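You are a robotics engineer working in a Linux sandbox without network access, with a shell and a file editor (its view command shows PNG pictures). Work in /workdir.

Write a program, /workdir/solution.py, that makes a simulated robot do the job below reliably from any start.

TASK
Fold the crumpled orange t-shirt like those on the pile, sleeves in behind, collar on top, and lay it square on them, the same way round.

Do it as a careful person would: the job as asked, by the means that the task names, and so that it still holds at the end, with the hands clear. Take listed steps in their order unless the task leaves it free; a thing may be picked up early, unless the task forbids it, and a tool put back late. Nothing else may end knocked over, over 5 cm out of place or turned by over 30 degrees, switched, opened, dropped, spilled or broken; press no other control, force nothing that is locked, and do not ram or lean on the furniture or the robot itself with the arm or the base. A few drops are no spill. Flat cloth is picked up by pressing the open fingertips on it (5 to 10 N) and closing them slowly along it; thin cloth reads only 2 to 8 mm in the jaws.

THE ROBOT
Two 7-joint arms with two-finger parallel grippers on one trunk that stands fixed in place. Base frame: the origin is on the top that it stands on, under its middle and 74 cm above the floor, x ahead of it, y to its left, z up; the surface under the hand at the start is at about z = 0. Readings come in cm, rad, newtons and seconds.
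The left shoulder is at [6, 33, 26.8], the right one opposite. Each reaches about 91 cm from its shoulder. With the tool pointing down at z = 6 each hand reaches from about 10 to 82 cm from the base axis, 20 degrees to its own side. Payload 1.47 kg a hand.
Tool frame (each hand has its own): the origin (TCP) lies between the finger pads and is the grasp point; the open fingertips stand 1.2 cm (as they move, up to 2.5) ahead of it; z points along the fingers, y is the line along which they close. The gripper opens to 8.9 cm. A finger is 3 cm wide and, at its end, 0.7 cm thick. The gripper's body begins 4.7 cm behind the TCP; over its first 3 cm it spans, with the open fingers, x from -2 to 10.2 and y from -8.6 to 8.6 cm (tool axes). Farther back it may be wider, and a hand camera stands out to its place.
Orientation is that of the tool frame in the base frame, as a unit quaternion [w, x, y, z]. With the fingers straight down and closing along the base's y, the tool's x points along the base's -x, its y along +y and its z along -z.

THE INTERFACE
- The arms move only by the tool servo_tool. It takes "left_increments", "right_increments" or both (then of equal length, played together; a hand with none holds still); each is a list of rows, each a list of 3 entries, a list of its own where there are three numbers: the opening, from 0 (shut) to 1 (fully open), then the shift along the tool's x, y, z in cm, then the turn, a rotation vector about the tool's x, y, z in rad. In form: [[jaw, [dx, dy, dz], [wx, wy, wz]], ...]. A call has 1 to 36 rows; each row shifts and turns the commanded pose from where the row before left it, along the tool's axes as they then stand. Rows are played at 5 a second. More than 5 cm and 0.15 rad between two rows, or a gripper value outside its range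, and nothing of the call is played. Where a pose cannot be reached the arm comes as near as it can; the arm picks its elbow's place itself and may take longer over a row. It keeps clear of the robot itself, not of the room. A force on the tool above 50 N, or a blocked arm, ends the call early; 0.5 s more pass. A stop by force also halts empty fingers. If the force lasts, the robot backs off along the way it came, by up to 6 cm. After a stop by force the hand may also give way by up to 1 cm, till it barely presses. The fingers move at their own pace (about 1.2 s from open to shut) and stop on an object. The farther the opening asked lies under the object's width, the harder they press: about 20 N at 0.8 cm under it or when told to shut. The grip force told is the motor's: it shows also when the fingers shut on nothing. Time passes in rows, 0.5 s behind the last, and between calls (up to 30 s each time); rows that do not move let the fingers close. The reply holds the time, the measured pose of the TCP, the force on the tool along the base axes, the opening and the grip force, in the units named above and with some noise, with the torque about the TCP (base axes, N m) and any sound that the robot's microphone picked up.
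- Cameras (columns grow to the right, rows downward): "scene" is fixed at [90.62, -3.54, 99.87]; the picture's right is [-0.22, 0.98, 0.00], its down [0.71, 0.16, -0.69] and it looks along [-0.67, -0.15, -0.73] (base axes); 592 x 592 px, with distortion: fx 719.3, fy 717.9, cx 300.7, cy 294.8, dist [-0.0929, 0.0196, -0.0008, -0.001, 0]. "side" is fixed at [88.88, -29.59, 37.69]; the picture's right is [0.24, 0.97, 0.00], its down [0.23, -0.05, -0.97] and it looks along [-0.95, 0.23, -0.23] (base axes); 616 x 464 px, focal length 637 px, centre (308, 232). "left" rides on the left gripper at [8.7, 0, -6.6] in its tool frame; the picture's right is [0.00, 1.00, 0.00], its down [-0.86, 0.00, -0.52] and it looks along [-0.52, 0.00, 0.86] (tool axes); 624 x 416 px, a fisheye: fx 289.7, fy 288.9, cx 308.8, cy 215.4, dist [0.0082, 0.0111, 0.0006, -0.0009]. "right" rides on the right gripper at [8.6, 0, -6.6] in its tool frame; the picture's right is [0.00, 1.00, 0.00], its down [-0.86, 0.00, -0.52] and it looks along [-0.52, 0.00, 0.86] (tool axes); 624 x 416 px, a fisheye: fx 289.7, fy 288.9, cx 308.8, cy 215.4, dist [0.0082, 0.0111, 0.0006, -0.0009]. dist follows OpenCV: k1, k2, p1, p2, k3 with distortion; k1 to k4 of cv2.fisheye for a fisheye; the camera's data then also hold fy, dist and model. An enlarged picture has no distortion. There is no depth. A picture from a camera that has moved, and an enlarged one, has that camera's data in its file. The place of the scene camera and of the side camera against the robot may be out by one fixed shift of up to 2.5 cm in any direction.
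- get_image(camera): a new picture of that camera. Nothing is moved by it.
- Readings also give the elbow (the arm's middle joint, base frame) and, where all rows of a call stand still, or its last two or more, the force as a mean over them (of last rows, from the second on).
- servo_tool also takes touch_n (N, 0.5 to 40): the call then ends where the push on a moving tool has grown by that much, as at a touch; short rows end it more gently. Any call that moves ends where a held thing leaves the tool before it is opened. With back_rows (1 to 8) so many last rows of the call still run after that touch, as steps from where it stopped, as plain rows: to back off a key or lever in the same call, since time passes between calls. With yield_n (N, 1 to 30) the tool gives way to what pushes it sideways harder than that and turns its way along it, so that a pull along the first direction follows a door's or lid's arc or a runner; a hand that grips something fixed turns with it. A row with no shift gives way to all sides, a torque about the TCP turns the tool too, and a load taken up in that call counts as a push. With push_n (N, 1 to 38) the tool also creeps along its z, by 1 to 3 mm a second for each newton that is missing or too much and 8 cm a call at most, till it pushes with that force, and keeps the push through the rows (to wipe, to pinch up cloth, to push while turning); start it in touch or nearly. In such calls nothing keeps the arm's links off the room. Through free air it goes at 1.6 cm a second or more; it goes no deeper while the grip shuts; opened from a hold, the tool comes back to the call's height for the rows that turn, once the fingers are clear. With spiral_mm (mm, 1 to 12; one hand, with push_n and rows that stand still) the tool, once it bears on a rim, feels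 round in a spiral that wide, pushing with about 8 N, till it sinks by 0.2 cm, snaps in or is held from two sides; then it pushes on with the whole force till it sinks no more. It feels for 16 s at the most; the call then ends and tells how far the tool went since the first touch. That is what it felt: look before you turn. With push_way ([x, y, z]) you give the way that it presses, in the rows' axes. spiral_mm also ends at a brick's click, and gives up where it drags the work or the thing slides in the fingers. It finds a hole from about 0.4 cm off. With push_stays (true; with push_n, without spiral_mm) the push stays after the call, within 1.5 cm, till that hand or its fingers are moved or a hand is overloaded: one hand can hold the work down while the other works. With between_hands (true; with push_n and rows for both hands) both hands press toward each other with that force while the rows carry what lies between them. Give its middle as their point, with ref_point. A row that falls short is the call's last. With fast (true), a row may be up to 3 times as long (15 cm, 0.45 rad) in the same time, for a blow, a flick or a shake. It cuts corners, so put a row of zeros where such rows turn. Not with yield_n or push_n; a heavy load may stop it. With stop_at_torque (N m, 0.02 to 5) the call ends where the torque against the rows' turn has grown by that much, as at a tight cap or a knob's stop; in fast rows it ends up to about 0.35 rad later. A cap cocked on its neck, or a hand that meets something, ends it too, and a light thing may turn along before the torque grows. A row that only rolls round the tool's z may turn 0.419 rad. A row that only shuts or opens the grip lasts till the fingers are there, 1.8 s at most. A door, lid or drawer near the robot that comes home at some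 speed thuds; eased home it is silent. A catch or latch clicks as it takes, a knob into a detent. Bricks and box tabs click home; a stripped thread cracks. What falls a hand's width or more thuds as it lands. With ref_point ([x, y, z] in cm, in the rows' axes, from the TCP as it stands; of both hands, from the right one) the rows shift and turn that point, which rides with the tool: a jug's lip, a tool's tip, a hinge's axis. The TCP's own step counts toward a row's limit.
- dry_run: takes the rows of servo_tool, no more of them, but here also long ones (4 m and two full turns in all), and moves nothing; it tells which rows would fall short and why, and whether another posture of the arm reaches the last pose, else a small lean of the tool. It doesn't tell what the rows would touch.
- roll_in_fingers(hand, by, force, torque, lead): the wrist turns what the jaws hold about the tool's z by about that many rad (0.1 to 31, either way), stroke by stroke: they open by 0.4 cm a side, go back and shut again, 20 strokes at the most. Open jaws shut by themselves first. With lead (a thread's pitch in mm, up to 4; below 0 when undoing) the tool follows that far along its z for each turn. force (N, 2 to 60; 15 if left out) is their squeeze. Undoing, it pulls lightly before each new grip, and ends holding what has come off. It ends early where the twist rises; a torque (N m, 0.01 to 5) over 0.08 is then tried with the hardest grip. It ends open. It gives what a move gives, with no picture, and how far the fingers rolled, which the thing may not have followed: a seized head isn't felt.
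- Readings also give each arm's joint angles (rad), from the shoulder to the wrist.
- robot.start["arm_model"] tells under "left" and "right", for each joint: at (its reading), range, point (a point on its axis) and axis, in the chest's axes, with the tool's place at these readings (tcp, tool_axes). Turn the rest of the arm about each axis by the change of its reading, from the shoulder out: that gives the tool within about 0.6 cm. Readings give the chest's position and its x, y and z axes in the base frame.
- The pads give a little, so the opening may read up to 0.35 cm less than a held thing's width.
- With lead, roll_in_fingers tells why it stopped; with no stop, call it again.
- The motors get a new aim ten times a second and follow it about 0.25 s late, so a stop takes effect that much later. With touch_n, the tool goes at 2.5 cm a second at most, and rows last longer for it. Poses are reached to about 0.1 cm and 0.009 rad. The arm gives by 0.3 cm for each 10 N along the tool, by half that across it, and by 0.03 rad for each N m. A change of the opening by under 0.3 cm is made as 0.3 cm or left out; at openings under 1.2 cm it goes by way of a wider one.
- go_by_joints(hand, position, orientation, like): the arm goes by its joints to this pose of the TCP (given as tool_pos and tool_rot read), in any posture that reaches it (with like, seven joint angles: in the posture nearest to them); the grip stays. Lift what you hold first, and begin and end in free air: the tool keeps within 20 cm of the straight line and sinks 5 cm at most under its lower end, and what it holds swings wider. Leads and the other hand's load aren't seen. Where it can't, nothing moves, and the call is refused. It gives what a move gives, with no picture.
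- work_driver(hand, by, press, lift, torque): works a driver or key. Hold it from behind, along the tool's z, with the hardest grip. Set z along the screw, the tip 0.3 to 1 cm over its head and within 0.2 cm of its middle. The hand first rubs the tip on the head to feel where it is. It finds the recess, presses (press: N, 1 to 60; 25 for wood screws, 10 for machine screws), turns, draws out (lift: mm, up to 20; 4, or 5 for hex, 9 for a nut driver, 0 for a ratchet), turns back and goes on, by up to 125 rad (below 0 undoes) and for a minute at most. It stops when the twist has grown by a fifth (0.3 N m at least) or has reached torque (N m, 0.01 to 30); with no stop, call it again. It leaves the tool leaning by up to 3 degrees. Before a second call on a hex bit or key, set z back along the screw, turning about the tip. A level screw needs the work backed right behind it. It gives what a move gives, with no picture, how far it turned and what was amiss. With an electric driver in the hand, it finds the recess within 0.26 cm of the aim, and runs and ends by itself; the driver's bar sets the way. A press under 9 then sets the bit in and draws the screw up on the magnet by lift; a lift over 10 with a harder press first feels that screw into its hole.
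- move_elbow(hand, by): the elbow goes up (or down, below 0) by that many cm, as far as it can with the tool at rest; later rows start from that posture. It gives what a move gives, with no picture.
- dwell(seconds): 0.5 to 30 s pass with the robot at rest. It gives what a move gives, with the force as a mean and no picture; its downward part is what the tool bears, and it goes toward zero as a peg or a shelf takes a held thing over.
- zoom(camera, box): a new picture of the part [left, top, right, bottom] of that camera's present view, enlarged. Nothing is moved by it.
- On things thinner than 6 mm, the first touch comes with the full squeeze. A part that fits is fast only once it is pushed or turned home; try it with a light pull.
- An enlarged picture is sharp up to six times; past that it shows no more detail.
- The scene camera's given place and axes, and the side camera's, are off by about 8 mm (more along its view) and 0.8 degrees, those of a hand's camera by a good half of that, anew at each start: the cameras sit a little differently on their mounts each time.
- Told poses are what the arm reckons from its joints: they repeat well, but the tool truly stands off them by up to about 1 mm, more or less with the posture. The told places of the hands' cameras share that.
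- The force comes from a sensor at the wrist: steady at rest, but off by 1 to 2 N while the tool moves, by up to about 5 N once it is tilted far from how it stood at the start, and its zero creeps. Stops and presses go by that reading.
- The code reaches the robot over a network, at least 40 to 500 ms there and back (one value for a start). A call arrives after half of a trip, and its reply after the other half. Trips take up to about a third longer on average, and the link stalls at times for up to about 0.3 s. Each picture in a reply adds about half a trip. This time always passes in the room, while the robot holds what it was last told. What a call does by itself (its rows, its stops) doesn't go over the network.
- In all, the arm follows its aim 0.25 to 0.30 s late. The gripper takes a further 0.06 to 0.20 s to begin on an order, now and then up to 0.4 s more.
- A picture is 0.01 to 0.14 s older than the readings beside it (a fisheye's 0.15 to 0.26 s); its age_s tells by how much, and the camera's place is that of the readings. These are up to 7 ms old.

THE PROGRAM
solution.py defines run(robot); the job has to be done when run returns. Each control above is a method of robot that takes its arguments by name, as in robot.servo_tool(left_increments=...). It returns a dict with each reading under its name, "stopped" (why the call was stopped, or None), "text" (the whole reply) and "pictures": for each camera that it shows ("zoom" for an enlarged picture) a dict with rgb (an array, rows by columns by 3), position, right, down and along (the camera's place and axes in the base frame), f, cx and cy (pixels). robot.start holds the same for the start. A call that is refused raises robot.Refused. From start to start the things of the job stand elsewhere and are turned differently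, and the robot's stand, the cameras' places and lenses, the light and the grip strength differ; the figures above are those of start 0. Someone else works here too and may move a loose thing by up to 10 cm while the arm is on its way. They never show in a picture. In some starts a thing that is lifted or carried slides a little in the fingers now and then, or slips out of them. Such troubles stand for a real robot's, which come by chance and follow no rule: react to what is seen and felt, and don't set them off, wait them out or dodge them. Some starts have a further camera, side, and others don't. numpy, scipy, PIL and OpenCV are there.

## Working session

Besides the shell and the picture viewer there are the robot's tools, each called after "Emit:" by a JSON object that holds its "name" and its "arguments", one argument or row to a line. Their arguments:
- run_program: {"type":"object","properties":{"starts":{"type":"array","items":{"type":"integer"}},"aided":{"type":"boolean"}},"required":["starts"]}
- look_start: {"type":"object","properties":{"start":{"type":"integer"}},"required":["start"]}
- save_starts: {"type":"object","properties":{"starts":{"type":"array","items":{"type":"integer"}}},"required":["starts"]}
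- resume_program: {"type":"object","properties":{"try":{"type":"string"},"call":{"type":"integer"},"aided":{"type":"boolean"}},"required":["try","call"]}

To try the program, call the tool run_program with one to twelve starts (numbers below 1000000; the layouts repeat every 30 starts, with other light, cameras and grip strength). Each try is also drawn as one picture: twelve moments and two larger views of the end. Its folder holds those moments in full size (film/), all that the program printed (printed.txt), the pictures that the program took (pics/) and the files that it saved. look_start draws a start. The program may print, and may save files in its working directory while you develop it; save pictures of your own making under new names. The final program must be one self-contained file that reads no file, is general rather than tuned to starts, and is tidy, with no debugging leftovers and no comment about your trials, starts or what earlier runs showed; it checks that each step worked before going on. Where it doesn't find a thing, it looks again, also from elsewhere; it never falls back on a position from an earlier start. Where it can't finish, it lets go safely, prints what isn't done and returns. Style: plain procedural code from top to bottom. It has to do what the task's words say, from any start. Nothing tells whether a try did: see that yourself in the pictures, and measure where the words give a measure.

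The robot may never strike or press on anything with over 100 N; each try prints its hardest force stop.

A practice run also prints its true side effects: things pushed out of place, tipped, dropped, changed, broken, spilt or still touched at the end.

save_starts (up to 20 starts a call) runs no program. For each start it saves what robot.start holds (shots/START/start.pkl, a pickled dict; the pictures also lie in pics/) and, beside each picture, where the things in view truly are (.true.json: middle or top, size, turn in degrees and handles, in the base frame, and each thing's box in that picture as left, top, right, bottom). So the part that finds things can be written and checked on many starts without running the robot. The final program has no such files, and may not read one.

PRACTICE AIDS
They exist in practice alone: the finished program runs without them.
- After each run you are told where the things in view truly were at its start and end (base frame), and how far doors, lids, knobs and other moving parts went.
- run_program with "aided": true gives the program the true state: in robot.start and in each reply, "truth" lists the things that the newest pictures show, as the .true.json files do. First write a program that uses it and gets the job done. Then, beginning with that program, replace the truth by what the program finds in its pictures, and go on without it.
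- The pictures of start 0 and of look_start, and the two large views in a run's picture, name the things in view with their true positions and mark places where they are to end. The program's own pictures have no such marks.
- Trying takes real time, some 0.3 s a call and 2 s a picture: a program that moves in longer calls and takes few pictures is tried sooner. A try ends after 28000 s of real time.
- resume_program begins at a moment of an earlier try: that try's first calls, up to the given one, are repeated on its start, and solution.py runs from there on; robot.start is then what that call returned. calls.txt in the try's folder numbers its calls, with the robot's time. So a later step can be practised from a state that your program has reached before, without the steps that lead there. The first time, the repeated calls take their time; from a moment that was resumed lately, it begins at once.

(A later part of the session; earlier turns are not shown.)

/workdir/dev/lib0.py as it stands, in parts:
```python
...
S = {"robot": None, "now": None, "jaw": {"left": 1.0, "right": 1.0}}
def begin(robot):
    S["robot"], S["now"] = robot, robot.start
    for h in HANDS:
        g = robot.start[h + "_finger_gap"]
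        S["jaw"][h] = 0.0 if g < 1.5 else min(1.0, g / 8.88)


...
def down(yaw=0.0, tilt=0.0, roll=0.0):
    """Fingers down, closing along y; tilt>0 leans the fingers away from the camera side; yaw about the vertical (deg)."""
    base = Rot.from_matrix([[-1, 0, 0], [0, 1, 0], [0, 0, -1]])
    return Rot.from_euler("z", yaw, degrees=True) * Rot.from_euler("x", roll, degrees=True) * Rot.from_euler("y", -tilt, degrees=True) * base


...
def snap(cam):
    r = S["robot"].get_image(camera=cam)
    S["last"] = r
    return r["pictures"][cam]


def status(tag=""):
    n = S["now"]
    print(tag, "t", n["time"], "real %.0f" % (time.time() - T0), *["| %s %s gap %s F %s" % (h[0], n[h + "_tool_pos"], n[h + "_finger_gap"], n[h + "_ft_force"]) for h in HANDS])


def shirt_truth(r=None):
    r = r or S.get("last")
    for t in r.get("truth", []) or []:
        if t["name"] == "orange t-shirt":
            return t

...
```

View /workdir/runs/003_start0/film.png

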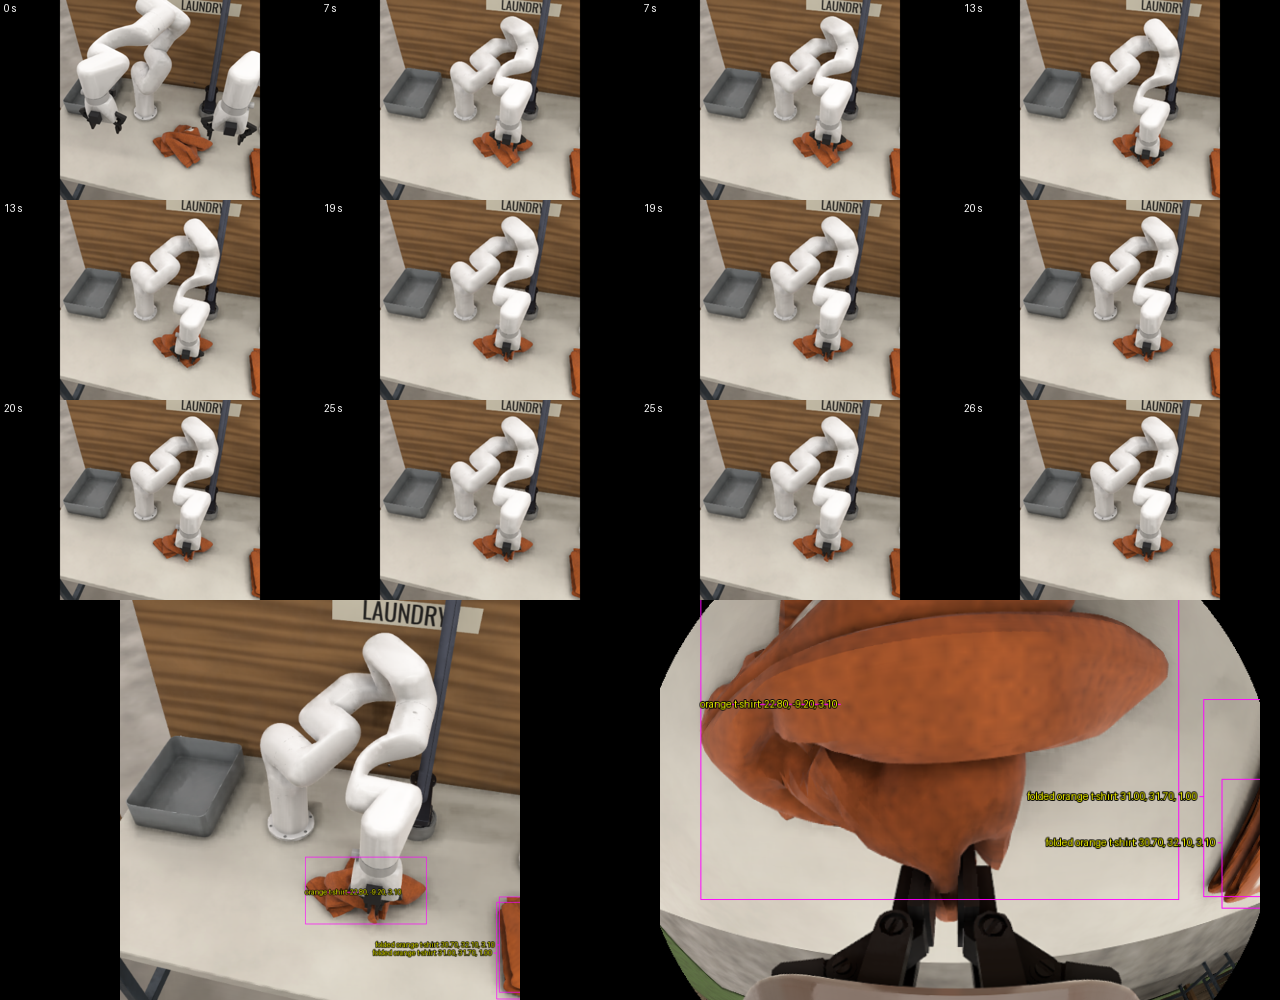

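View /workdir/runs/003_start0/pics/002_left.png

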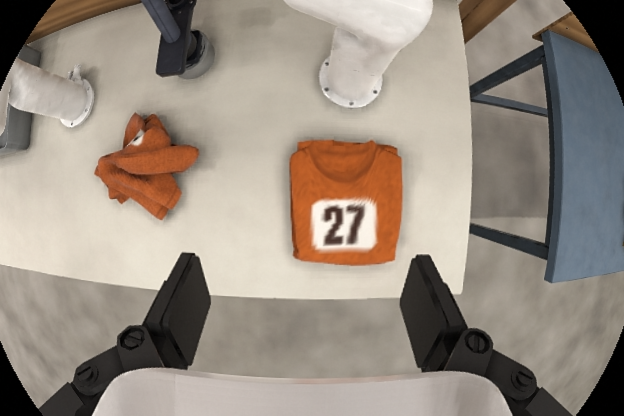

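View /workdir/runs/003_start0/pics/004_zoom.png

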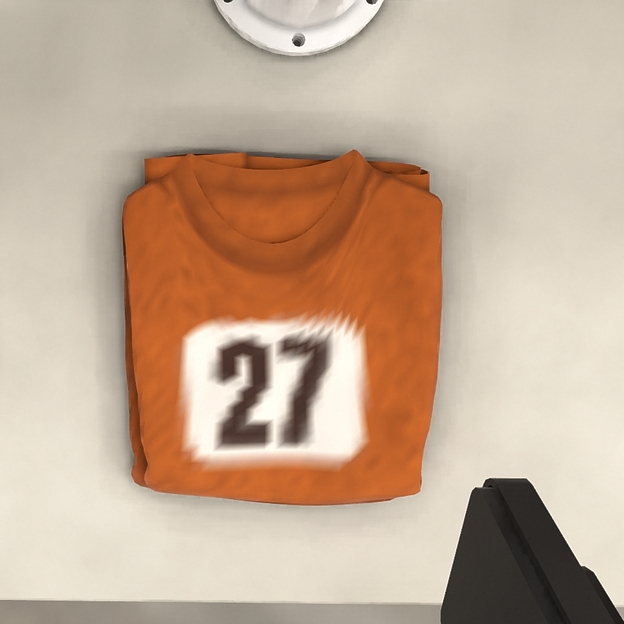

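View /workdir/runs/003_start0/pics/003_right.png

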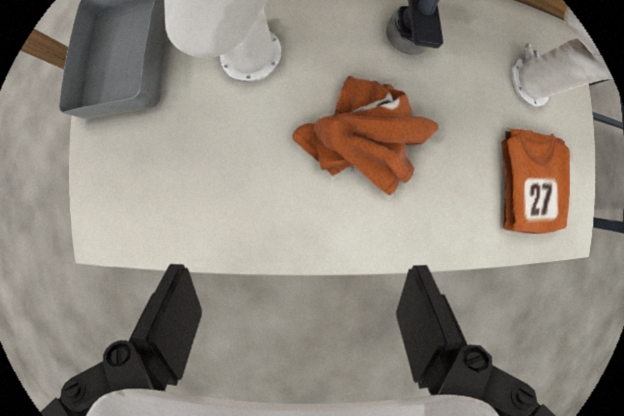

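```bash
which gcc g++ cc clang tcc rustc go java node; python3 --version; python3 -c "help('modules')" 2>/dev/null | tr -s ' \n' ' ' | fold -w 200 | tail -20; lscpu | head -20
```

```text
Python 3.13.15
 Please wait a moment while I gather a list of all available modules... OpenGL _statistics fileinput rlcompleter PIL _string fnmatch robot_link __future__ _strptime fractions runpy __hello__ _struct f
sspec sched __phello__ _suggestions ftplib scipy _abc _symtable functools secrets _aix_support _sysconfig gc select _android_support _sysconfigdata__linux_x86_64-linux-gnu genericpath selectors _apple
_support _testbuffer getopt shelve _ast _testcapi getpass shlex _asyncio _testclinic gettext shutil _bisect _testclinic_limited glfw signal _blake2 _testexternalinspection glob site _bz2 _testimportmu
ltiple graphlib smtplib _codecs _testinternalcapi grp socket _codecs_cn _testlimitedcapi gzip socketserver _codecs_hk _testmultiphase hashlib solution _codecs_iso2022 _testsinglephase heapq sqlite3 _c
odecs_jp _thread hmac sre_compile _codecs_kr _threading_local html sre_constants _codecs_tw _tokenize http sre_parse _collections _tracemalloc idlelib ssl _collections_abc _typing imaplib stat _colori
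ze _uuid importlib statistics _compat_pickle _warnings importlib_resources string _compression _weakref inspect stringprep _contextvars _weakrefset io struct _csv _xxtestfuzz ipaddress subprocess _cty
pes _zoneinfo itertools symtable _ctypes_test abc json sys _curses absl keyword sysconfig _curses_panel antigravity linecache syslog _datetime argparse locale tabnanny _dbm array logging tarfile _deci
mal ast lzma tempfile _elementtree asyncio mailbox termios _functools atexit marshal test _gdbm base64 math textwrap _hashlib bdb mimetypes this _heapq binascii mmap threading _imp bisect modulefinder
 time _interpchannels builtins mujoco timeit _interpqueues bz2 multiprocessing tkinter _interpreters cProfile netrc token _io calendar ntpath tokenize _ios_support cmath nturl2path tomllib _json cmd n
umbers trace _locale code numpy traceback _lsprof codecs opcode tracemalloc _lzma codeop operator tty _markupbase collections optparse turtle _md5 colorsys os turtledemo _multibytecodec compileall pat
hlib types _multiprocessing concurrent pdb typing _opcode configparser pickle typing_extensions _opcode_metadata contextlib pickletools unicodedata _operator contextvars pkgutil unittest _osx_support 
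copy platform urllib _pickle copyreg plistlib uuid _posixshmem csv poplib venv _posixsubprocess ctypes posix warnings _py_abc curses posixpath wave _pydatetime cv2 pprint weakref _pydecimal dataclasse
s profile webbrowser _pyio datetime pstats wsgiref _pylong dbm pty xml _pyrepl decimal pwd xmlrpc _queue difflib py_compile xxlimited _random dis pyclbr xxlimited_35 _sha1 doctest pydoc xxsubtype _sha
2 email pydoc_data zipapp _sha3 encodings pyexpat zipfile _signal ensurepip queue zipimport _sitebuiltins enum quopri zipp _socket errno random zlib _sqlite3 etils re zoneinfo _sre faulthandler readli
ne _ssl fcntl reprlib _stat filecmp resource Enter any module name to get more help. Or, type "modules spam" to search for modules whose name or summary contain the string "spam". which: no gcc in (/usr/local/sbin:/usr/local/bin:/usr/sbin:/usr/bin:/sbin:/bin)
which: no g++ in (/usr/local/sbin:/usr/local/bin:/usr/sbin:/usr/bin:/sbin:/bin)
which: no cc in (/usr/local/sbin:/usr/local/bin:/usr/sbin:/usr/bin:/sbin:/bin)
which: no clang in (/usr/local/sbin:/usr/local/bin:/usr/sbin:/usr/bin:/sbin:/bin)
which: no tcc in (/usr/local/sbin:/usr/local/bin:/usr/sbin:/usr/bin:/sbin:/bin)
which: no rustc in (/usr/local/sbin:/usr/local/bin:/usr/sbin:/usr/bin:/sbin:/bin)
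which: no go in (/usr/local/sbin:/usr/local/bin:/usr/sbin:/usr/bin:/sbin:/bin)
which: no java in (/usr/local/sbin:/usr/local/bin:/usr/sbin:/usr/bin:/sbin:/bin)
which: no node in (/usr/local/sbin:/usr/local/bin:/usr/sbin:/usr/bin:/sbin:/bin)
bash: lscpu: command not found
```

```bash
cd /workdir; cat > dev/cam.py <<'E'
import numpy as np, cv2, json
def load(path):
    p=json.load(open(path[:-4]+'.json')); p={k:(np.array(v) if isinstance(v,list) else v) for k,v in p.items()}
    p['rgb']=cv2.imread(path)[:,:,::-1].copy(); return p
def project(pic,P):
    P=np.asarray(P,float); d=P-pic['position']
    x,y,z=d@pic['right'],d@pic['down'],d@pic['along']
    m=pic.get('model')
    if m=='fisheye':
        r=np.hypot(x,y)+1e-9; t=np.arctan2(r,z); k=pic['dist']
        s=t*(1+k[0]*t**2+k[1]*t**4+k[2]*t**6+k[3]*t**8)/r; a,b=x*s,y*s
    else:
        z=np.maximum(z,1e-3); a,b=x/z,y/z
        if m=='radial':
            k=pic['dist']; r2=np.minimum(a*a+b*b,2); s=1+k[0]*r2+k[1]*r2**2+k[4]*r2**3
            a,b=a*s+2*k[2]*a*b+k[3]*(r2+2*a*a),b*s+k[2]*(r2+2*b*b)+2*k[3]*a*b
    return np.stack([pic['cx']+pic['f']*a,pic['cy']+pic.get('fy',pic['f'])*b],-1)
def top(pic,x0=-25,x1=75,y0=-85,y1=85,res=0.2,z=0,grid=True):
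    X,Y=np.meshgrid(np.arange(x0,x1,res),np.arange(y0,y1,res),indexing='ij')
    uv=project(pic,np.stack([X,Y,X*0+z],-1)).astype(np.float32)
    im=cv2.remap(pic['rgb'],uv[...,0],uv[...,1],cv2.INTER_LINEAR)[:,:,::-1].copy()
    if grid:
        for x in range(int(np.ceil(x0/10))*10,int(x1),10):
            cv2.putText(im,str(x),(2,int((x-x0)/res)),0,0.4,(255,0,0),1)
            for y in range(int(np.ceil(y0/10))*10,int(y1),10):
                cv2.drawMarker(im,(int((y-y0)/res),int((x-x0)/res)),(255,0,0),cv2.MARKER_CROSS,5,1)
        for y in range(int(np.ceil(y0/10))*10,int(y1),10): cv2.putText(im,str(y),(int((y-y0)/res)-8,10),0,0.4,(255,0,0),1)
    return im
E
cat > dev/a.py <<'E'
import sys; sys.path.insert(0,'dev')
from cam import *
ims=[top(load('runs/003_start0/pics/003_right.png'),res=0.25)]
for s,c in [(6,'left'),(11,'left'),(4,'scene'),(12,'right'),(19,'left')]:
    ims.append(top(load(f'shots/{s}/pics/000_{c}.png'),res=0.25))
cv2.imwrite('dev/a.png',np.vstack([np.hstack(ims[i:i+2]) for i in (0,2,4)]))
E
python3 dev/a.py
cat > dev/kin.py <<'E'
import numpy as np, pickle
from scipy.spatial.transform import Rotation as Rot
D=pickle.load(open('/workdir/shots/0/start.pkl','rb')); M=D['arm_model']; CH=np.array([0,0,26.8])
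def fk(h,q):
    m=M[h]; R=np.eye(3); t=np.zeros(3); P=[];A=[]
    for i in range(7):
        p=np.array(m['point'][i]); a=np.array(m['axis'][i]); a/=np.linalg.norm(a)
        P.append(R@p+t+CH); A.append(R@a)
        Ri=Rot.from_rotvec(a*(q[i]-m['at'][i])).as_matrix()
        t=t+R@(p-Ri@p); R=R@Ri
    return R@np.array(m['tcp'])+t+CH, R@np.array(m['tool_axes']).T, np.array(P), np.array(A)
if __name__=='__main__':
    for h in M:
        p,R,P,A=fk(h,np.zeros(7)); print(h,p.round(1),R.round(2),P.round(1),A.round(2),sep='\n')
    print(fk('right',[-0.784, -1.141, 1.621, 2.52, 1.358, 1.213, 3.03])[:2])
E
python3 dev/kin.py
```

```text
left
[ -4.1  33.  115. ]
[[-1. -0.  0.]
 [ 0. -1. -0.]
 [ 0. -0.  1.]]
[[  6.   33.   26.8]
 [  6.   33.   26.8]
 [  6.   33.   56.1]
 [ 11.2  33.   56.1]
 [  3.5  33.   90.4]
 [  3.5  33.   90.4]
 [ -4.1  33.  100.1]]
[[ 0.  0. -1.]
 [ 0.  1.  0.]
 [ 0. -0. -1.]
 [-0.  1.  0.]
 [-0.  0. -1.]
 [ 0.  1.  0.]
 [-0.  0. -1.]]
right
[ -4.1 -33.  115. ]
[[-1. -0.  0.]
 [ 0. -1. -0.]
 [ 0. -0.  1.]]
[[  6.  -33.   26.8]
 [  6.  -33.   26.8]
 [  6.  -33.   56.1]
 [ 11.3 -33.   56.1]
 [  3.5 -33.   90.4]
 [  3.5 -33.   90.4]
 [ -4.1 -33.  100.1]]
[[ 0.  0.  1.]
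 [ 0.  1.  0.]
 [ 0. -0.  1.]
 [ 0.  1. -0.]
 [ 0. -0.  1.]
 [ 0.  1. -0.]
 [ 0. -0.  1.]]
(array([31.07707042, -6.99994972,  3.05159204]), array([[-9.99886069e-01,  1.15350157e-03, -1.50933289e-02],
       [ 9.88245446e-04,  9.99939266e-01,  1.10102673e-02],
       [ 1.51053526e-02,  1.09937670e-02, -9.99826393e-01]]))
```

View /workdir/dev/a.png

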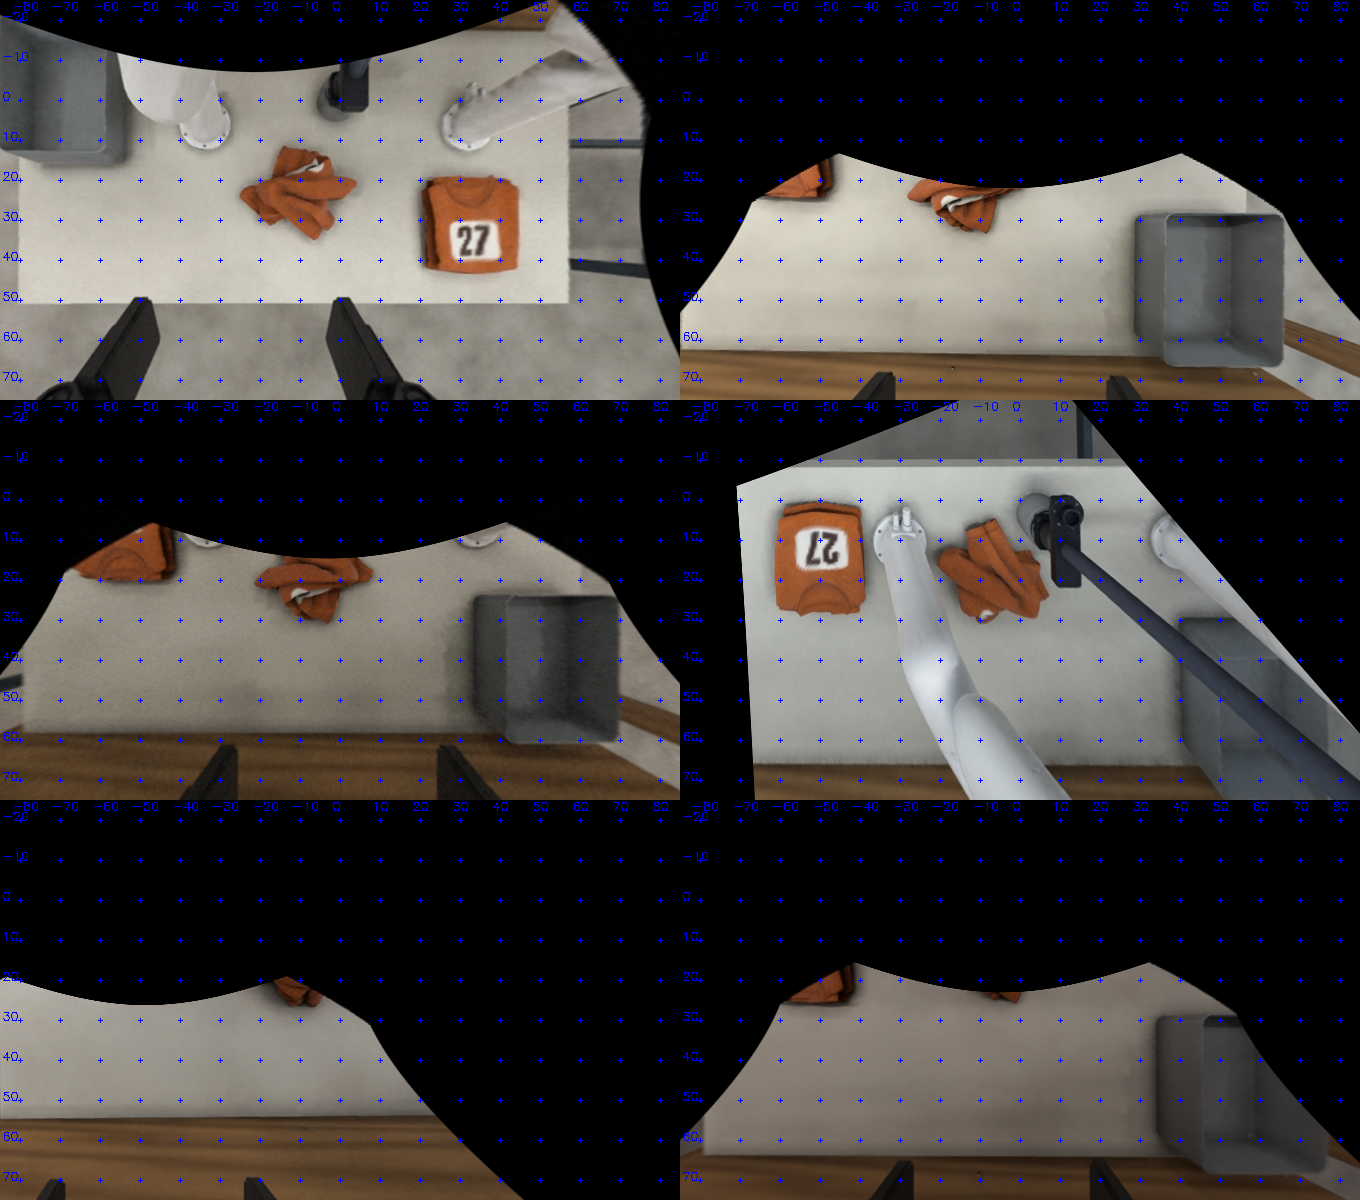

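```bash
cd /workdir; python3 - <<'E'
import pickle
ids={}
for s in range(30):
    d=pickle.load(open(f'shots/{s}/start.pkl','rb')); ids[s]=d['left_tool_pos'][:2]; print(s,d['left_tool_pos'],d['right_tool_pos'],d['left_joint angles'][6],d['right_joint angles'][6],d['left_tool_rot'])
E
cat >> dev/lib0.py <<'E'


def tip(gap):
    return 2.5 - 1.3 * (gap / 8.9) ** 3


def pinch(spots, jaw=0.5, press=7, z=1.0, above=10):
    """spots: {hand: (xy, rotation)}"""
    go({h: ([*xy, above], r, jaw) for h, (xy, r) in spots.items()},
       {h: ([*xy, tip(jaw * 8.9) + z], r, jaw) for h, (xy, r) in spots.items()}, step=4.9, turn=0.145)
    status("down")
    go({**{h: () for h in spots}, "rows": 3}, {**{h: (None, None, 0.0) for h in spots}, "rows": 3, "ramp": True}, push_n=press)
    status("shut")


def spin(yaws):
    """Roll about the tool's own axis to the given yaw, counter-clockwise from above."""
    n = 9
    rows = {h + "_increments": [[S["jaw"][h], [0, 0, 0], [0, 0, -np.radians(y) / n]]] * n for h, y in yaws.items()}
    S["now"] = S["robot"].servo_tool(**rows)


def notes():
    for l in S["now"]["text"].split("\n"):
        if "reach" in l or "stopp" in l or "joint angles" in l or "left the" in l or "sound" in l:
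            print("     ", l)
E
cat > dev/e2.py <<'E'

_go = go
def go(*a, **k):
    r = _go(*a, **k); notes(); return r

def run(robot):
    begin(robot)
    t = shirt_truth(robot.start)
    c = t["centre"]
    var = min({"hem": (22.5, -9.4), "sleeve": (26.0, -6.7), "both": (24.9, -15.8), "hems": (30.7, -9.5)}.items(), key=lambda kv: np.hypot(kv[1][0] - c[0], kv[1][1] - c[1]))[0]
    print(var)
    H1, H2, S1, S2 = [np.array(p[:2]) for p in t["own_corners"]]
    c = np.array(c[:2])
    u = (S2 - c) / np.linalg.norm(S2 - c); v = np.array([-u[1], u[0]])
    hem = c + 10 * v - 3.0 * u
    sleeve = S2 - 2.0 * u
    go({"left": ([38, 22, 35],), "right": ([38, -25, 35],)})
    spin({"left": 180, "right": 180}); status("spun"); notes()
    if var in ("hem", "sleeve"):
        pinch({"right": (hem if var == "hem" else sleeve, down(180))})
        go({"right": ([30, -10, 35],)}, {"right": ([32, -10, 72], down(180, -75)), "left": ([38, 30, 35], down(250, 45))}, step=4.9, turn=0.145)
        status("up")
        snap("left"); print(shirt_truth()); snap("side")
        go({"right": ([32, 5, 66], down(180, -65)), "left": ([38, 45, 35], down(180, 0))}, {"right": ([32, -25, 30], down(180, 0))}, {"right": ([35, -50, 5], down(180, 0))}, {"right": (None, None, 0.6), "rows": 3}, {"right": ([35, -50, 20], down(180, 0))}, step=4.9, turn=0.145)
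    else:
        if var == "both":
            pinch({"left": (hem, down(110))})
            go({"left": ([*(hem + [0, 8]), 15],)})
            pinch({"right": (sleeve, down(250))})
            w = 22
        else:
            pinch({"left": (hem, down(110))})
            go({"left": ([*(hem + [0, 20]), 20],)})
            snap("right"); snap("side"); t = shirt_truth(); print(t)
            pinch({"right": (t["own_corners"][1][:2], down(250))})
            w = 15
        go({"left": ([38, -10 + w, 50], down(110)), "right": ([38, -10 - w, 50], down(250))}, step=4.9, turn=0.145)
        status("up")
        snap("side"); print(shirt_truth()); snap("left"); snap("scene")
        go({"left": ([20, -10 + w, 48],), "right": ([24, -10 - w, 48],)}, {"left": ([48, -10 + w, 5],), "right": ([48, -10 - w, 5],)}, {"left": (None, None, 0.6), "right": (None, None, 0.6), "rows": 3}, {"left": ([45, 25, 25],), "right": ([45, -45, 25],)}, step=4.9, turn=0.145)
    status("laid")
    go({"left": ([36, 0, 45], down(180, -30))}, step=4.9, turn=0.145)
    snap("left"); print(shirt_truth()); status("end")
E
cat dev/lib0.py dev/e2.py > solution.py
```

```text
0 [38.83, 5.23, 32.39] [40.5, -36.6, 28.96] -2.456 2.679 [0.0, 0.0, 1.0, 0.0]
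1 [46.22, 2.26, 30.47] [34.26, -31.12, 35.69] -2.473 -2.478 [0.002, 0.0, 1.0, 0.0]
2 [38.93, 4.39, 30.16] [45.87, -43.17, 28.98] -2.443 2.681 [0.0, -0.001, 1.0, 0.0]
3 [46.25, -1.87, 35.98] [42.48, -34.94, 30.66] -2.402 2.745 [0.0, 0.0, 1.0, 0.0]
4 [38.79, -5.26, 29.04] [41.56, -47.56, 34.35] -2.274 2.55 [0.0, 0.0, 1.0, 0.0]
5 [38.46, -7.33, 33.71] [40.67, -44.2, 28.57] -2.244 2.546 [0.0, 0.001, 1.0, 0.001]
6 [39.06, -2.67, 35.45] [37.1, -43.67, 30.26] -2.316 2.573 [0.0, 0.0, 1.0, 0.0]
7 [49.11, 1.58, 31.29] [42.64, -45.25, 32.78] -2.459 2.602 [0.0, 0.0, 1.0, 0.002]
8 [53.83, -2.22, 26.16] [42.32, -48.48, 32.9] -2.459 2.552 [0.0, 0.0, 1.0, 0.0]
9 [38.71, -5.88, 31.0] [37.78, -51.77, 35.28] -2.269 2.466 [0.0, 0.003, 1.0, 0.0]
10 [48.85, 3.41, 26.74] [44.14, -46.5, 28.18] -2.494 2.576 [0.0, 0.0, 1.0, 0.001]
11 [31.95, -2.87, 36.68] [40.65, -49.55, 29.57] -2.227 2.475 [0.0, 0.0, 1.0, 0.001]
12 [38.54, -6.91, 34.78] [41.8, -48.52, 27.9] -2.246 2.525 [0.0, 0.0, 1.0, -0.001]
13 [41.72, 20.03, 31.31] [36.69, -13.68, 36.27] -2.527 -2.44 [0.0, 0.0, 1.0, 0.0]
14 [36.5, 14.16, 36.08] [42.66, -17.89, 27.89] -2.423 -2.433 [0.0, 0.0, 1.0, 0.0]
15 [35.49, 16.52, 33.05] [36.28, -14.76, 32.55] -2.473 -2.416 [0.001, 0.001, 1.0, 0.0]
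16 [46.66, 20.85, 26.18] [42.69, -17.97, 27.01] -2.608 -2.431 [0.0, -0.001, 1.0, 0.0]
17 [46.27, -1.86, 35.39] [34.18, -45.37, 34.69] -2.417 2.505 [0.001, 0.0, 1.0, -0.001]
18 [46.24, -2.01, 32.89] [40.37, -51.8, 31.95] -2.384 2.459 [0.0, 0.0, 1.0, 0.0]
19 [38.88, -4.73, 29.6] [41.49, -48.83, 29.57] -2.281 2.506 [0.0, 0.0, 1.0, 0.0]
20 [46.3, -1.92, 28.72] [31.49, -46.46, 28.82] -2.4 2.409 [0.0, 0.0, 1.0, 0.0]
21 [39.01, 3.44, 31.14] [36.56, -28.33, 35.58] -2.428 -2.424 [0.0, 0.0, 1.0, 0.0]
22 [45.57, -8.14, 25.97] [33.25, -51.33, 36.75] -2.313 2.436 [0.0, 0.0, 1.0, 0.0]
23 [38.94, 4.31, 32.47] [45.03, -36.76, 27.5] -2.442 2.775 [0.0, 0.0, 1.0, 0.0]
24 [42.98, 17.11, 29.65] [44.12, -13.74, 27.5] -2.677 -2.592 [-0.001, 0.001, 1.0, 0.0]
25 [31.79, -3.89, 36.65] [38.27, -51.37, 35.12] -2.194 2.442 [0.0, 0.0, 1.0, 0.0]
26 [40.07, 23.19, 33.9] [41.42, -20.65, 31.22] -2.738 -2.417 [0.001, -0.003, 1.0, 0.001]
27 [46.26, 2.81, 35.17] [38.05, -37.48, 30.49] -2.48 2.684 [0.001, -0.001, 1.0, 0.0]
28 [46.17, 3.2, 26.36] [33.98, -31.4, 35.17] -2.487 -2.478 [0.0, 0.0, 1.0, 0.0]
29 [42.58, 18.07, 30.44] [37.66, -10.65, 36.11] -2.683 -2.457 [0.0, -0.001, 1.0, -0.001]
```

Emit:
{"name": "run_program", "arguments": {
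  "starts": [0,3,28,27],
  "aided": true
}}

```text
start 0: the program ran to its end; ended at 28 s after 10 calls; force stops 0; side effects: none; picture: runs/004_start0/film.png
truly, at the start (base frame, cm): orange t-shirt middle [22.5, -9.4, 2.6], its own corners (two of the hem, then the upper outer ends) [[28.0, -7.0, 0.6], [25.4, -11.7, 0.2], [21.5, -6.1, 0.1], [22.9, -24.0, 0.7]], the middle of its top edge [18.6, -13.3, 0.2], 21% lying open; folded orange t-shirt middle [30.7, 32.1, 3.1], turned 91.0 degrees; folded orange t-shirt middle [31.0, 31.7, 1.0], turned 89.0 degrees
truly, at the end (base frame, cm): orange t-shirt middle [29.1, -29.2, 1.8], its own corners (two of the hem, then the upper outer ends) [[32.5, -47.5, 1.0], [35.9, -34.7, 2.8], [24.2, -12.4, 0.1], [29.9, -13.5, 1.7]], the middle of its top edge [30.3, -16.1, 0.2], 30% lying open; grey wash basket middle [1.0, -64.0, 4.3], turned 90.0 degrees
9, -25.0, 35.01] gap 8.88 F [0.1, -0.1, -0.4]
      left_joint angles: [-0.171, -0.513, 0.375, 2.133, 0.18, 1.497, 0.152]
      right_joint angles: [-0.061, -0.517, 0.227, 2.157, 0.11, 1.491, 0.122]
      left_joint angles: [-0.169, -0.513, 0.372, 2.133, 0.178, 1.497, 0.148]
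      right_joint angles: [0.045, 0.14, 0.719, 2.583, -0.213, 0.459, 0.96]
down t 7.6 real 16 | l [37.95, 21.96, 34.98] gap 8.88 F [0.0, -0.2, -0.1] | r [32.55, -5.98, 3.32] gap 4.4 F [0.7, 0.2, 0.7]
      left_joint angles: [-0.169, -0.513, 0.372, 2.133, 0.178, 1.497, 0.148]
      right_joint angles: [0.054, 0.161, 0.702, 2.578, -0.241, 0.445, 0.979]
shut t 10.9 real 78 | l [37.94, 21.96, 34.99] gap 8.88 F [0.0, -0.1, -0.1] | r [32.68, -5.95, 2.88] gap 0.76 F [1.1, -0.6, 6.1]
stopped: stopped in row 13 (right hand): the arm was blocked (upper arm on something outside); the commanded pose is now the measured one
      left_joint angles: [-0.295, -0.353, 0.246, 2.025, 0.347, 1.712, 0.452]
      right_joint angles: [0.183, -0.761, 0.443, 1.977, 0.005, 1.395, 0.592]
      stopped in row 13 (right hand): the arm was blocked (upper arm on something outside); the commanded pose is now the measured one
up t 15.2 real 160 | l [37.92, 25.61, 35.05] gap 8.88 F [0.0, -0.3, 0.0] | r [31.37, -10.06, 50.56] gap 0.71 F [0.4, 0.4, -0.7]
{'name': 'orange t-shirt', 'centre': [28.9, -10.4, 24.2], 'corners': [[24.7, -2.2, 28.2], [20.5, -13.5, 6.8], [29.2, -19.4, 5.4], [36.5, -7.1, 33.9]], 'top_z': 50.5, 'own_corners': [[31.6, -10.2, 44.3], [36.4, -8.2, 33.7], [27.0, -5.9, 5.4], [29.5, -3.6, 9.6]], 'lies_open': 0.1, 'neck': [31.1, -13.3, 4.9]}
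      left_joint angles: [-0.326, -0.457, -0.023, 2.128, -0.012, 1.473, -0.346]
      right_joint angles: [-0.045, -0.48, -0.445, 2.538, -0.234, 1.051, -0.328]
laid t 24.0 real 284 | l [38.02, 44.96, 35.05] gap 8.88 F [0.0, 0.0, 0.1] | r [34.95, -49.93, 19.98] gap 5.32 F [0.3, 0.3, -0.2]
      left_joint angles: [-0.309, -0.693, 0.892, 1.88, 0.253, 1.272, 0.559]
      right_joint angles: [-0.045, -0.476, -0.445, 2.536, -0.232, 1.052, -0.328]
{'name': 'orange t-shirt', 'centre': [29.1, -29.2, 1.8], 'corners': [[24.2, -11.3, 1.0], [30.1, -50.9, 1.9], [35.2, -52.8, 1.7], [35.3, -13.7, 2.4]], 'top_z': 5.0, 'own_corners': [[32.5, -47.5, 1.0], [35.9, -34.7, 2.8], [24.2, -12.4, 0.1], [29.9, -13.5, 1.7]], 'lies_open': 0.3, 'neck': [30.3, -16.1, 0.2]}
end t 27.0 real 293 | l [35.96, 0.0, 44.96] gap 8.88 F [0.2, 0.2, 0.5] | r [34.97, -49.93, 19.97] gap 5.32 F [0.3, 0.1, -0.4]

start 3: the program ran to its end; ended at 30 s after 10 calls; force stops 0; side effects: none; picture: runs/004_start3/film.png
truly, at the start (base frame, cm): orange t-shirt middle [26.0, -6.7, 2.6], its own corners (two of the hem, then the upper outer ends) [[31.2, -3.6, 0.6], [29.2, -8.6, 0.2], [24.6, -3.5, 0.1], [28.2, -21.1, 0.7]], the middle of its top edge [22.6, -11.0, 0.2], 20% lying open
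truly, at the end (base frame, cm): orange t-shirt middle [35.2, -20.9, 2.2], its own corners (two of the hem, then the upper outer ends) [[31.1, -15.7, 1.7], [42.8, -6.8, 0.2], [28.0, -7.9, 0.1], [36.0, -47.9, 0.2]], the middle of its top edge [33.0, -24.8, 0.1], 33% lying open; grey wash basket middle [1.0, -64.0, 4.3], turned 90.0 degrees
 [38.02, -25.03, 35.02] gap 8.88 F [0.0, 0.3, 0.0]
      left_joint angles: [-0.244, -0.531, 0.428, 2.131, 0.208, 1.503, 0.115]
      right_joint angles: [-0.065, -0.515, 0.229, 2.157, 0.11, 1.491, 0.127]
      left_joint angles: [-0.244, -0.531, 0.428, 2.131, 0.208, 1.503, 0.115]
      right_joint angles: [0.113, -0.284, 0.559, 2.978, 0.375, 0.435, 0.309]
down t 8.3 real 18 | l [37.99, 21.95, 35.0] gap 8.88 F [0.1, 0.1, 0.4] | r [27.86, -19.09, 3.37] gap 4.44 F [-0.4, 0.0, 2.3]
      left_joint angles: [-0.244, -0.531, 0.428, 2.131, 0.208, 1.503, 0.115]
      right_joint angles: [0.11, -0.264, 0.565, 2.981, 0.368, 0.403, 0.316]
shut t 15.7 real 157 | l [38.0, 21.95, 34.99] gap 8.88 F [0.0, 0.1, 0.3] | r [27.97, -18.97, 3.04] gap 0.24 F [-0.9, 0.1, 7.2]
stopped: stopped in row 14 (right hand): the arm was blocked (upper arm on something outside); the commanded pose is now the measured one
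      left_joint angles: [-0.38, -0.344, 0.302, 2.014, 0.375, 1.735, 0.452]
      right_joint angles: [0.188, -0.757, 0.447, 1.953, -0.019, 1.391, 0.6]
      stopped in row 14 (right hand): the arm was blocked (upper arm on something outside); the commanded pose is now the measured one
up t 19.7 real 217 | l [37.97, 25.69, 35.02] gap 8.88 F [0.3, -0.7, 1.3] | r [31.38, -9.87, 51.83] gap 0.24 F [-0.3, -0.8, 0.3]
{'name': 'orange t-shirt', 'centre': [34.1, -10.0, 19.6], 'corners': [[35.5, 1.9, 4.7], [25.0, -9.0, 0.2], [28.5, -17.1, 7.7], [42.2, -16.0, 6.0]], 'top_z': 51.3, 'own_corners': [[31.2, -11.7, 11.5], [32.0, -11.7, 0.2], [26.5, -10.4, 0.1], [33.6, -9.9, 50.0]], 'lies_open': 0.12, 'neck': [35.5, -17.5, 22.7]}
      left_joint angles: [-0.4, -0.461, 0.031, 2.133, 0.012, 1.47, -0.377]
      right_joint angles: [-0.038, -0.48, -0.452, 2.534, -0.237, 1.052, -0.325]
laid t 27.0 real 287 | l [37.98, 45.01, 34.97] gap 8.88 F [-0.1, 0.2, -0.2] | r [35.04, -49.99, 20.05] gap 5.32 F [0.1, 0.1, 0.1]
      left_joint angles: [-0.384, -0.74, 0.909, 1.869, 0.321, 1.286, 0.515]
      right_joint angles: [-0.037, -0.476, -0.452, 2.532, -0.236, 1.054, -0.325]
{'name': 'orange t-shirt', 'centre': [35.2, -20.9, 2.2], 'corners': [[26.5, -6.9, 0.9], [34.4, -46.5, 0.9], [37.4, -48.0, 0.8], [44.6, -4.4, 0.4]], 'top_z': 7.6, 'own_corners': [[31.1, -15.7, 1.7], [42.8, -6.8, 0.2], [28.0, -7.9, 0.1], [36.0, -47.9, 0.2]], 'lies_open': 0.33, 'neck': [33.0, -24.8, 0.1]}
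end t 29.6 real 294 | l [36.29, -0.0, 45.11] gap 8.88 F [-1.6, 0.8, -2.1] | r [35.06, -49.98, 20.04] gap 5.32 F [0.1, 0.0, 0.0]

start 28: the program ran to its end; ended at 31 s after 14 calls; force stops 0; side effects: none; picture: runs/004_start28/film.png
truly, at the start (base frame, cm): orange t-shirt middle [24.9, -15.8, 2.6], its own corners (two of the hem, then the upper outer ends) [[29.7, -12.4, 0.6], [28.2, -17.5, 0.2], [23.2, -12.8, 0.1], [28.2, -30.0, 0.7]], the middle of its top edge [21.8, -20.5, 0.2], 20% lying open; folded orange t-shirt middle [30.7, 32.1, 3.1], turned 91.0 degrees; folded orange t-shirt middle [31.0, 31.7, 1.0], turned 89.0 degrees
truly, at the end (base frame, cm): orange t-shirt middle [26.6, 12.7, 2.3], its own corners (two of the hem, then the upper outer ends) [[33.5, 19.2, 0.6], [30.4, 19.5, 0.2], [15.3, 21.0, 0.1], [32.9, 14.6, 0.1]], the middle of its top edge [22.7, 12.2, 0.2], 23% lying open
735, -0.365, 1.943, -1.091, 2.73, -3.054]
      left_joint angles: [-0.009, 0.07, 0.915, 2.244, -0.068, 0.848, -0.274]
      right_joint angles: [2.709, -1.738, -0.367, 1.944, -1.096, 2.731, -3.063]
      right hand out of reach, approached as far as the arm can: row 1 (row 1: the arm would meet the robot's body; short by 1.4 cm and 0.14 rad)
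down t 18.9 real 228 | l [34.05, -2.39, 14.55] gap 0.4 F [0.1, -0.2, -0.3] | r [38.05, -24.95, 34.94] gap 4.4 F [-0.1, 0.2, 0.3]
      left_joint angles: [-0.009, 0.07, 0.915, 2.244, -0.068, 0.848, -0.274]
      right_joint angles: [2.702, -1.777, -0.374, 1.984, -1.108, 2.728, -3.065]
shut t 22.3 real 268 | l [34.05, -2.39, 14.55] gap 0.4 F [0.0, -0.2, -0.4] | r [38.02, -24.93, 33.72] gap 0.0 F [-0.3, 0.0, 0.3]
      left_joint angles: [-0.024, -0.01, 0.911, 2.241, 0.016, 0.899, -0.347]
      right_joint angles: [2.702, -1.777, -0.374, 1.984, -1.108, 2.728, -3.065]
      right hand out of reach, approached as far as the arm can: row 1 (row 1: the arm would meet the robot's body; short by 0.9 cm and 0.14 rad)
up t 23.3 real 283 | l [34.12, -1.65, 16.48] gap 0.4 F [0.2, -0.4, -0.6] | r [38.02, -24.93, 33.73] gap 0.0 F [-0.1, -0.1, 0.3]
{'name': 'orange t-shirt', 'centre': [27.0, -11.5, 3.4], 'corners': [[18.4, -2.7, 1.1], [14.8, -21.7, 0.7], [36.7, -25.3, 0.5], [37.5, 0.8, 5.8]], 'top_z': 15.2, 'own_corners': [[37.1, 1.2, 5.1], [35.3, -5.6, 0.2], [23.2, -12.8, 0.1], [35.6, -25.8, 0.4]], 'lies_open': 0.27, 'neck': [22.2, -20.3, 0.2]}
      left_joint angles: [0.11, -0.613, 0.445, 2.251, 0.251, 1.459, -0.771]
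      right_joint angles: [2.555, -1.766, -0.264, 2.072, -0.73, 2.747, -2.859]
      right hand out of reach, approached as far as the arm can: row 12 (row 12: the arm would meet the robot's body; short by 3.4 cm and 0.0 rad)
laid t 27.7 real 328 | l [30.23, 11.89, 32.43] gap 0.4 F [0.0, -0.3, -0.6] | r [31.15, -32.05, 35.26] gap 0.0 F [0.0, 0.2, 0.1]
      left_joint angles: [-0.38, -0.756, 0.902, 1.883, 0.337, 1.283, 0.497]
      right_joint angles: [2.555, -1.765, -0.264, 2.072, -0.73, 2.747, -2.857]
{'name': 'orange t-shirt', 'centre': [26.6, 12.7, 2.3], 'corners': [[13.9, 22.4, 0.6], [16.0, 7.4, 0.4], [36.1, 5.4, 0.7], [38.7, 21.5, 0.2]], 'top_z': 7.5, 'own_corners': [[33.5, 19.2, 0.6], [30.4, 19.5, 0.2], [15.3, 21.0, 0.1], [32.9, 14.6, 0.1]], 'lies_open': 0.23, 'neck': [22.7, 12.2, 0.2]}
end t 30.5 real 352 | l [36.1, 0.05, 45.01] gap 5.27 F [0.2, -0.1, -0.2] | r [31.13, -32.05, 35.3] gap 0.0 F [0.1, 0.2, 0.2]

start 27: the program ran to its end; ended at 38 s after 16 calls; force stops 0; side effects: none; picture: runs/004_start27/film.png
truly, at the start (base frame, cm): orange t-shirt middle [30.7, -9.5, 2.6], its own corners (two of the hem, then the upper outer ends) [[35.8, -6.4, 0.6], [33.9, -11.4, 0.2], [29.3, -6.3, 0.1], [33.0, -23.9, 0.7]], the middle of its top edge [27.3, -13.9, 0.2], 20% lying open
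truly, at the end (base frame, cm): orange t-shirt middle [29.1, 3.2, 1.9], its own corners (two of the hem, then the upper outer ends) [[45.1, 6.4, 0.2], [35.6, 12.6, 2.3], [17.5, 10.6, 0.2], [23.8, 1.2, 0.1]], the middle of its top edge [13.6, 0.4, 0.4], 27% lying open
 -0.51, 0.192, 2.157, 0.094, 1.487, 0.143]
{'name': 'orange t-shirt', 'centre': [33.3, -0.2, 4.1], 'corners': [[42.7, 16.7, 9.8], [25.7, 6.3, 0.7], [22.0, -15.1, 1.4], [44.7, -16.0, 0.4]], 'top_z': 18.5, 'own_corners': [[42.7, 16.7, 9.8], [42.1, 12.1, 0.2], [29.3, -6.1, 0.1], [43.7, -16.6, 0.4]], 'lies_open': 0.33, 'neck': [29.1, -13.2, 0.2]}
      left_joint angles: [-0.37, -0.337, 0.747, 2.436, 0.312, 1.037, -0.963]
      right_joint angles: [0.255, 0.255, 0.552, 2.04, -0.105, 0.782, -0.138]
      right hand out of reach, approached as far as the arm can: row 9 (row 9: the arm would meet the other arm; short by 2.5 cm and 0.07 rad)
down t 18.8 real 215 | l [39.0, 17.5, 17.55] gap 0.35 F [2.2, 35.3, -18.9] | r [42.93, 4.95, 14.73] gap 4.41 F [-1.7, -35.0, 19.2]
      left_joint angles: [-0.351, -0.358, 0.717, 2.431, 0.353, 1.023, -1.014]
      right_joint angles: [0.251, 0.222, 0.55, 2.021, -0.073, 0.836, -0.145]
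shut t 21.7 real 247 | l [39.79, 16.89, 18.74] gap 0.35 F [-3.0, 35.0, -10.9] | r [43.01, 4.6, 16.5] gap 0.0 F [3.0, -34.6, 10.7]
      left_joint angles: [-0.206, 0.147, 1.22, 1.152, -0.222, 1.963, -0.36]
      right_joint angles: [0.101, -0.145, 0.302, 1.283, -0.058, 2.053, -0.904]
up t 24.7 real 284 | l [36.22, 1.6, 50.07] gap 0.35 F [0.4, -0.4, -0.9] | r [38.68, -19.55, 52.79] gap 0.0 F [-0.6, 0.6, 0.0]
{'name': 'orange t-shirt', 'centre': [36.3, -0.2, 23.0], 'corners': [[32.5, 8.2, 27.2], [28.9, 0.2, 6.2], [37.6, -7.2, 9.8], [43.5, 0.1, 11.1]], 'top_z': 48.8, 'own_corners': [[40.3, 4.8, 41.8], [32.0, 7.4, 27.4], [36.8, 6.3, 3.1], [42.8, -0.7, 9.7]], 'lies_open': 0.09, 'neck': [34.1, -3.1, 5.0]}
      left_joint angles: [-0.757, -0.442, 0.878, 2.257, 0.297, 1.159, -1.33]
      right_joint angles: [-0.187, -0.236, -0.052, 2.224, -0.138, 1.147, -1.457]
laid t 34.6 real 354 | l [45.08, 24.86, 24.79] gap 5.28 F [0.4, 0.0, 0.1] | r [44.78, -45.13, 25.18] gap 5.28 F [-0.3, 0.5, 0.2]
      left_joint angles: [-0.742, -1.103, 0.866, 1.834, 0.75, 1.513, 0.197]
      right_joint angles: [-0.187, -0.236, -0.052, 2.224, -0.138, 1.147, -1.457]
{'name': 'orange t-shirt', 'centre': [29.1, 3.2, 1.9], 'corners': [[49.1, 7.4, 1.0], [11.0, 6.4, 1.9], [14.6, -4.4, 0.4], [49.1, 2.7, 2.1]], 'top_z': 5.8, 'own_corners': [[45.1, 6.4, 0.2], [35.6, 12.6, 2.3], [17.5, 10.6, 0.2], [23.8, 1.2, 0.1]], 'lies_open': 0.27, 'neck': [13.6, 0.4, 0.4]}
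end t 37.5 real 361 | l [35.96, 0.06, 45.06] gap 5.28 F [0.5, 1.1, -0.1] | r [44.79, -45.13, 25.18] gap 5.28 F [-0.4, 0.6, 0.1]
```

```bash
cd /workdir; ls runs/004_start*/pics | grep png | tr '\n' ' '; cat > dev/a.py <<'E'
import sys,glob; sys.path.insert(0,'dev')
from cam import *
rows=[]
for s in (0,3,27):
    fs=[f for f in sorted(glob.glob(f'runs/004_start{s}/pics/*.png')) if '000_' not in f]
    fs=fs[-3:] if s!=27 else [fs[0],fs[2],fs[-1]]
    rows.append(np.hstack([cv2.resize(cv2.imread(f),(624,416)) for f in fs]))
cv2.imwrite('dev/a.png',np.vstack(rows))
E
python3 dev/a.py
```

```text
000_left.png 000_right.png 000_scene.png 000_side.png 008_left.png 009_side.png 013_left.png 000_left.png 000_right.png 000_scene.png 000_side.png 008_right.png 009_side.png 014_side.png 015_left.png 016_scene.png 020_left.png 000_left.png 000_right.png 000_scene.png 000_side.png 012_side.png 013_left.png 014_scene.png 018_left.png 000_left.png 000_right.png 000_scene.png 000_side.png 008_left.png 009_side.png 013_left.png 
```

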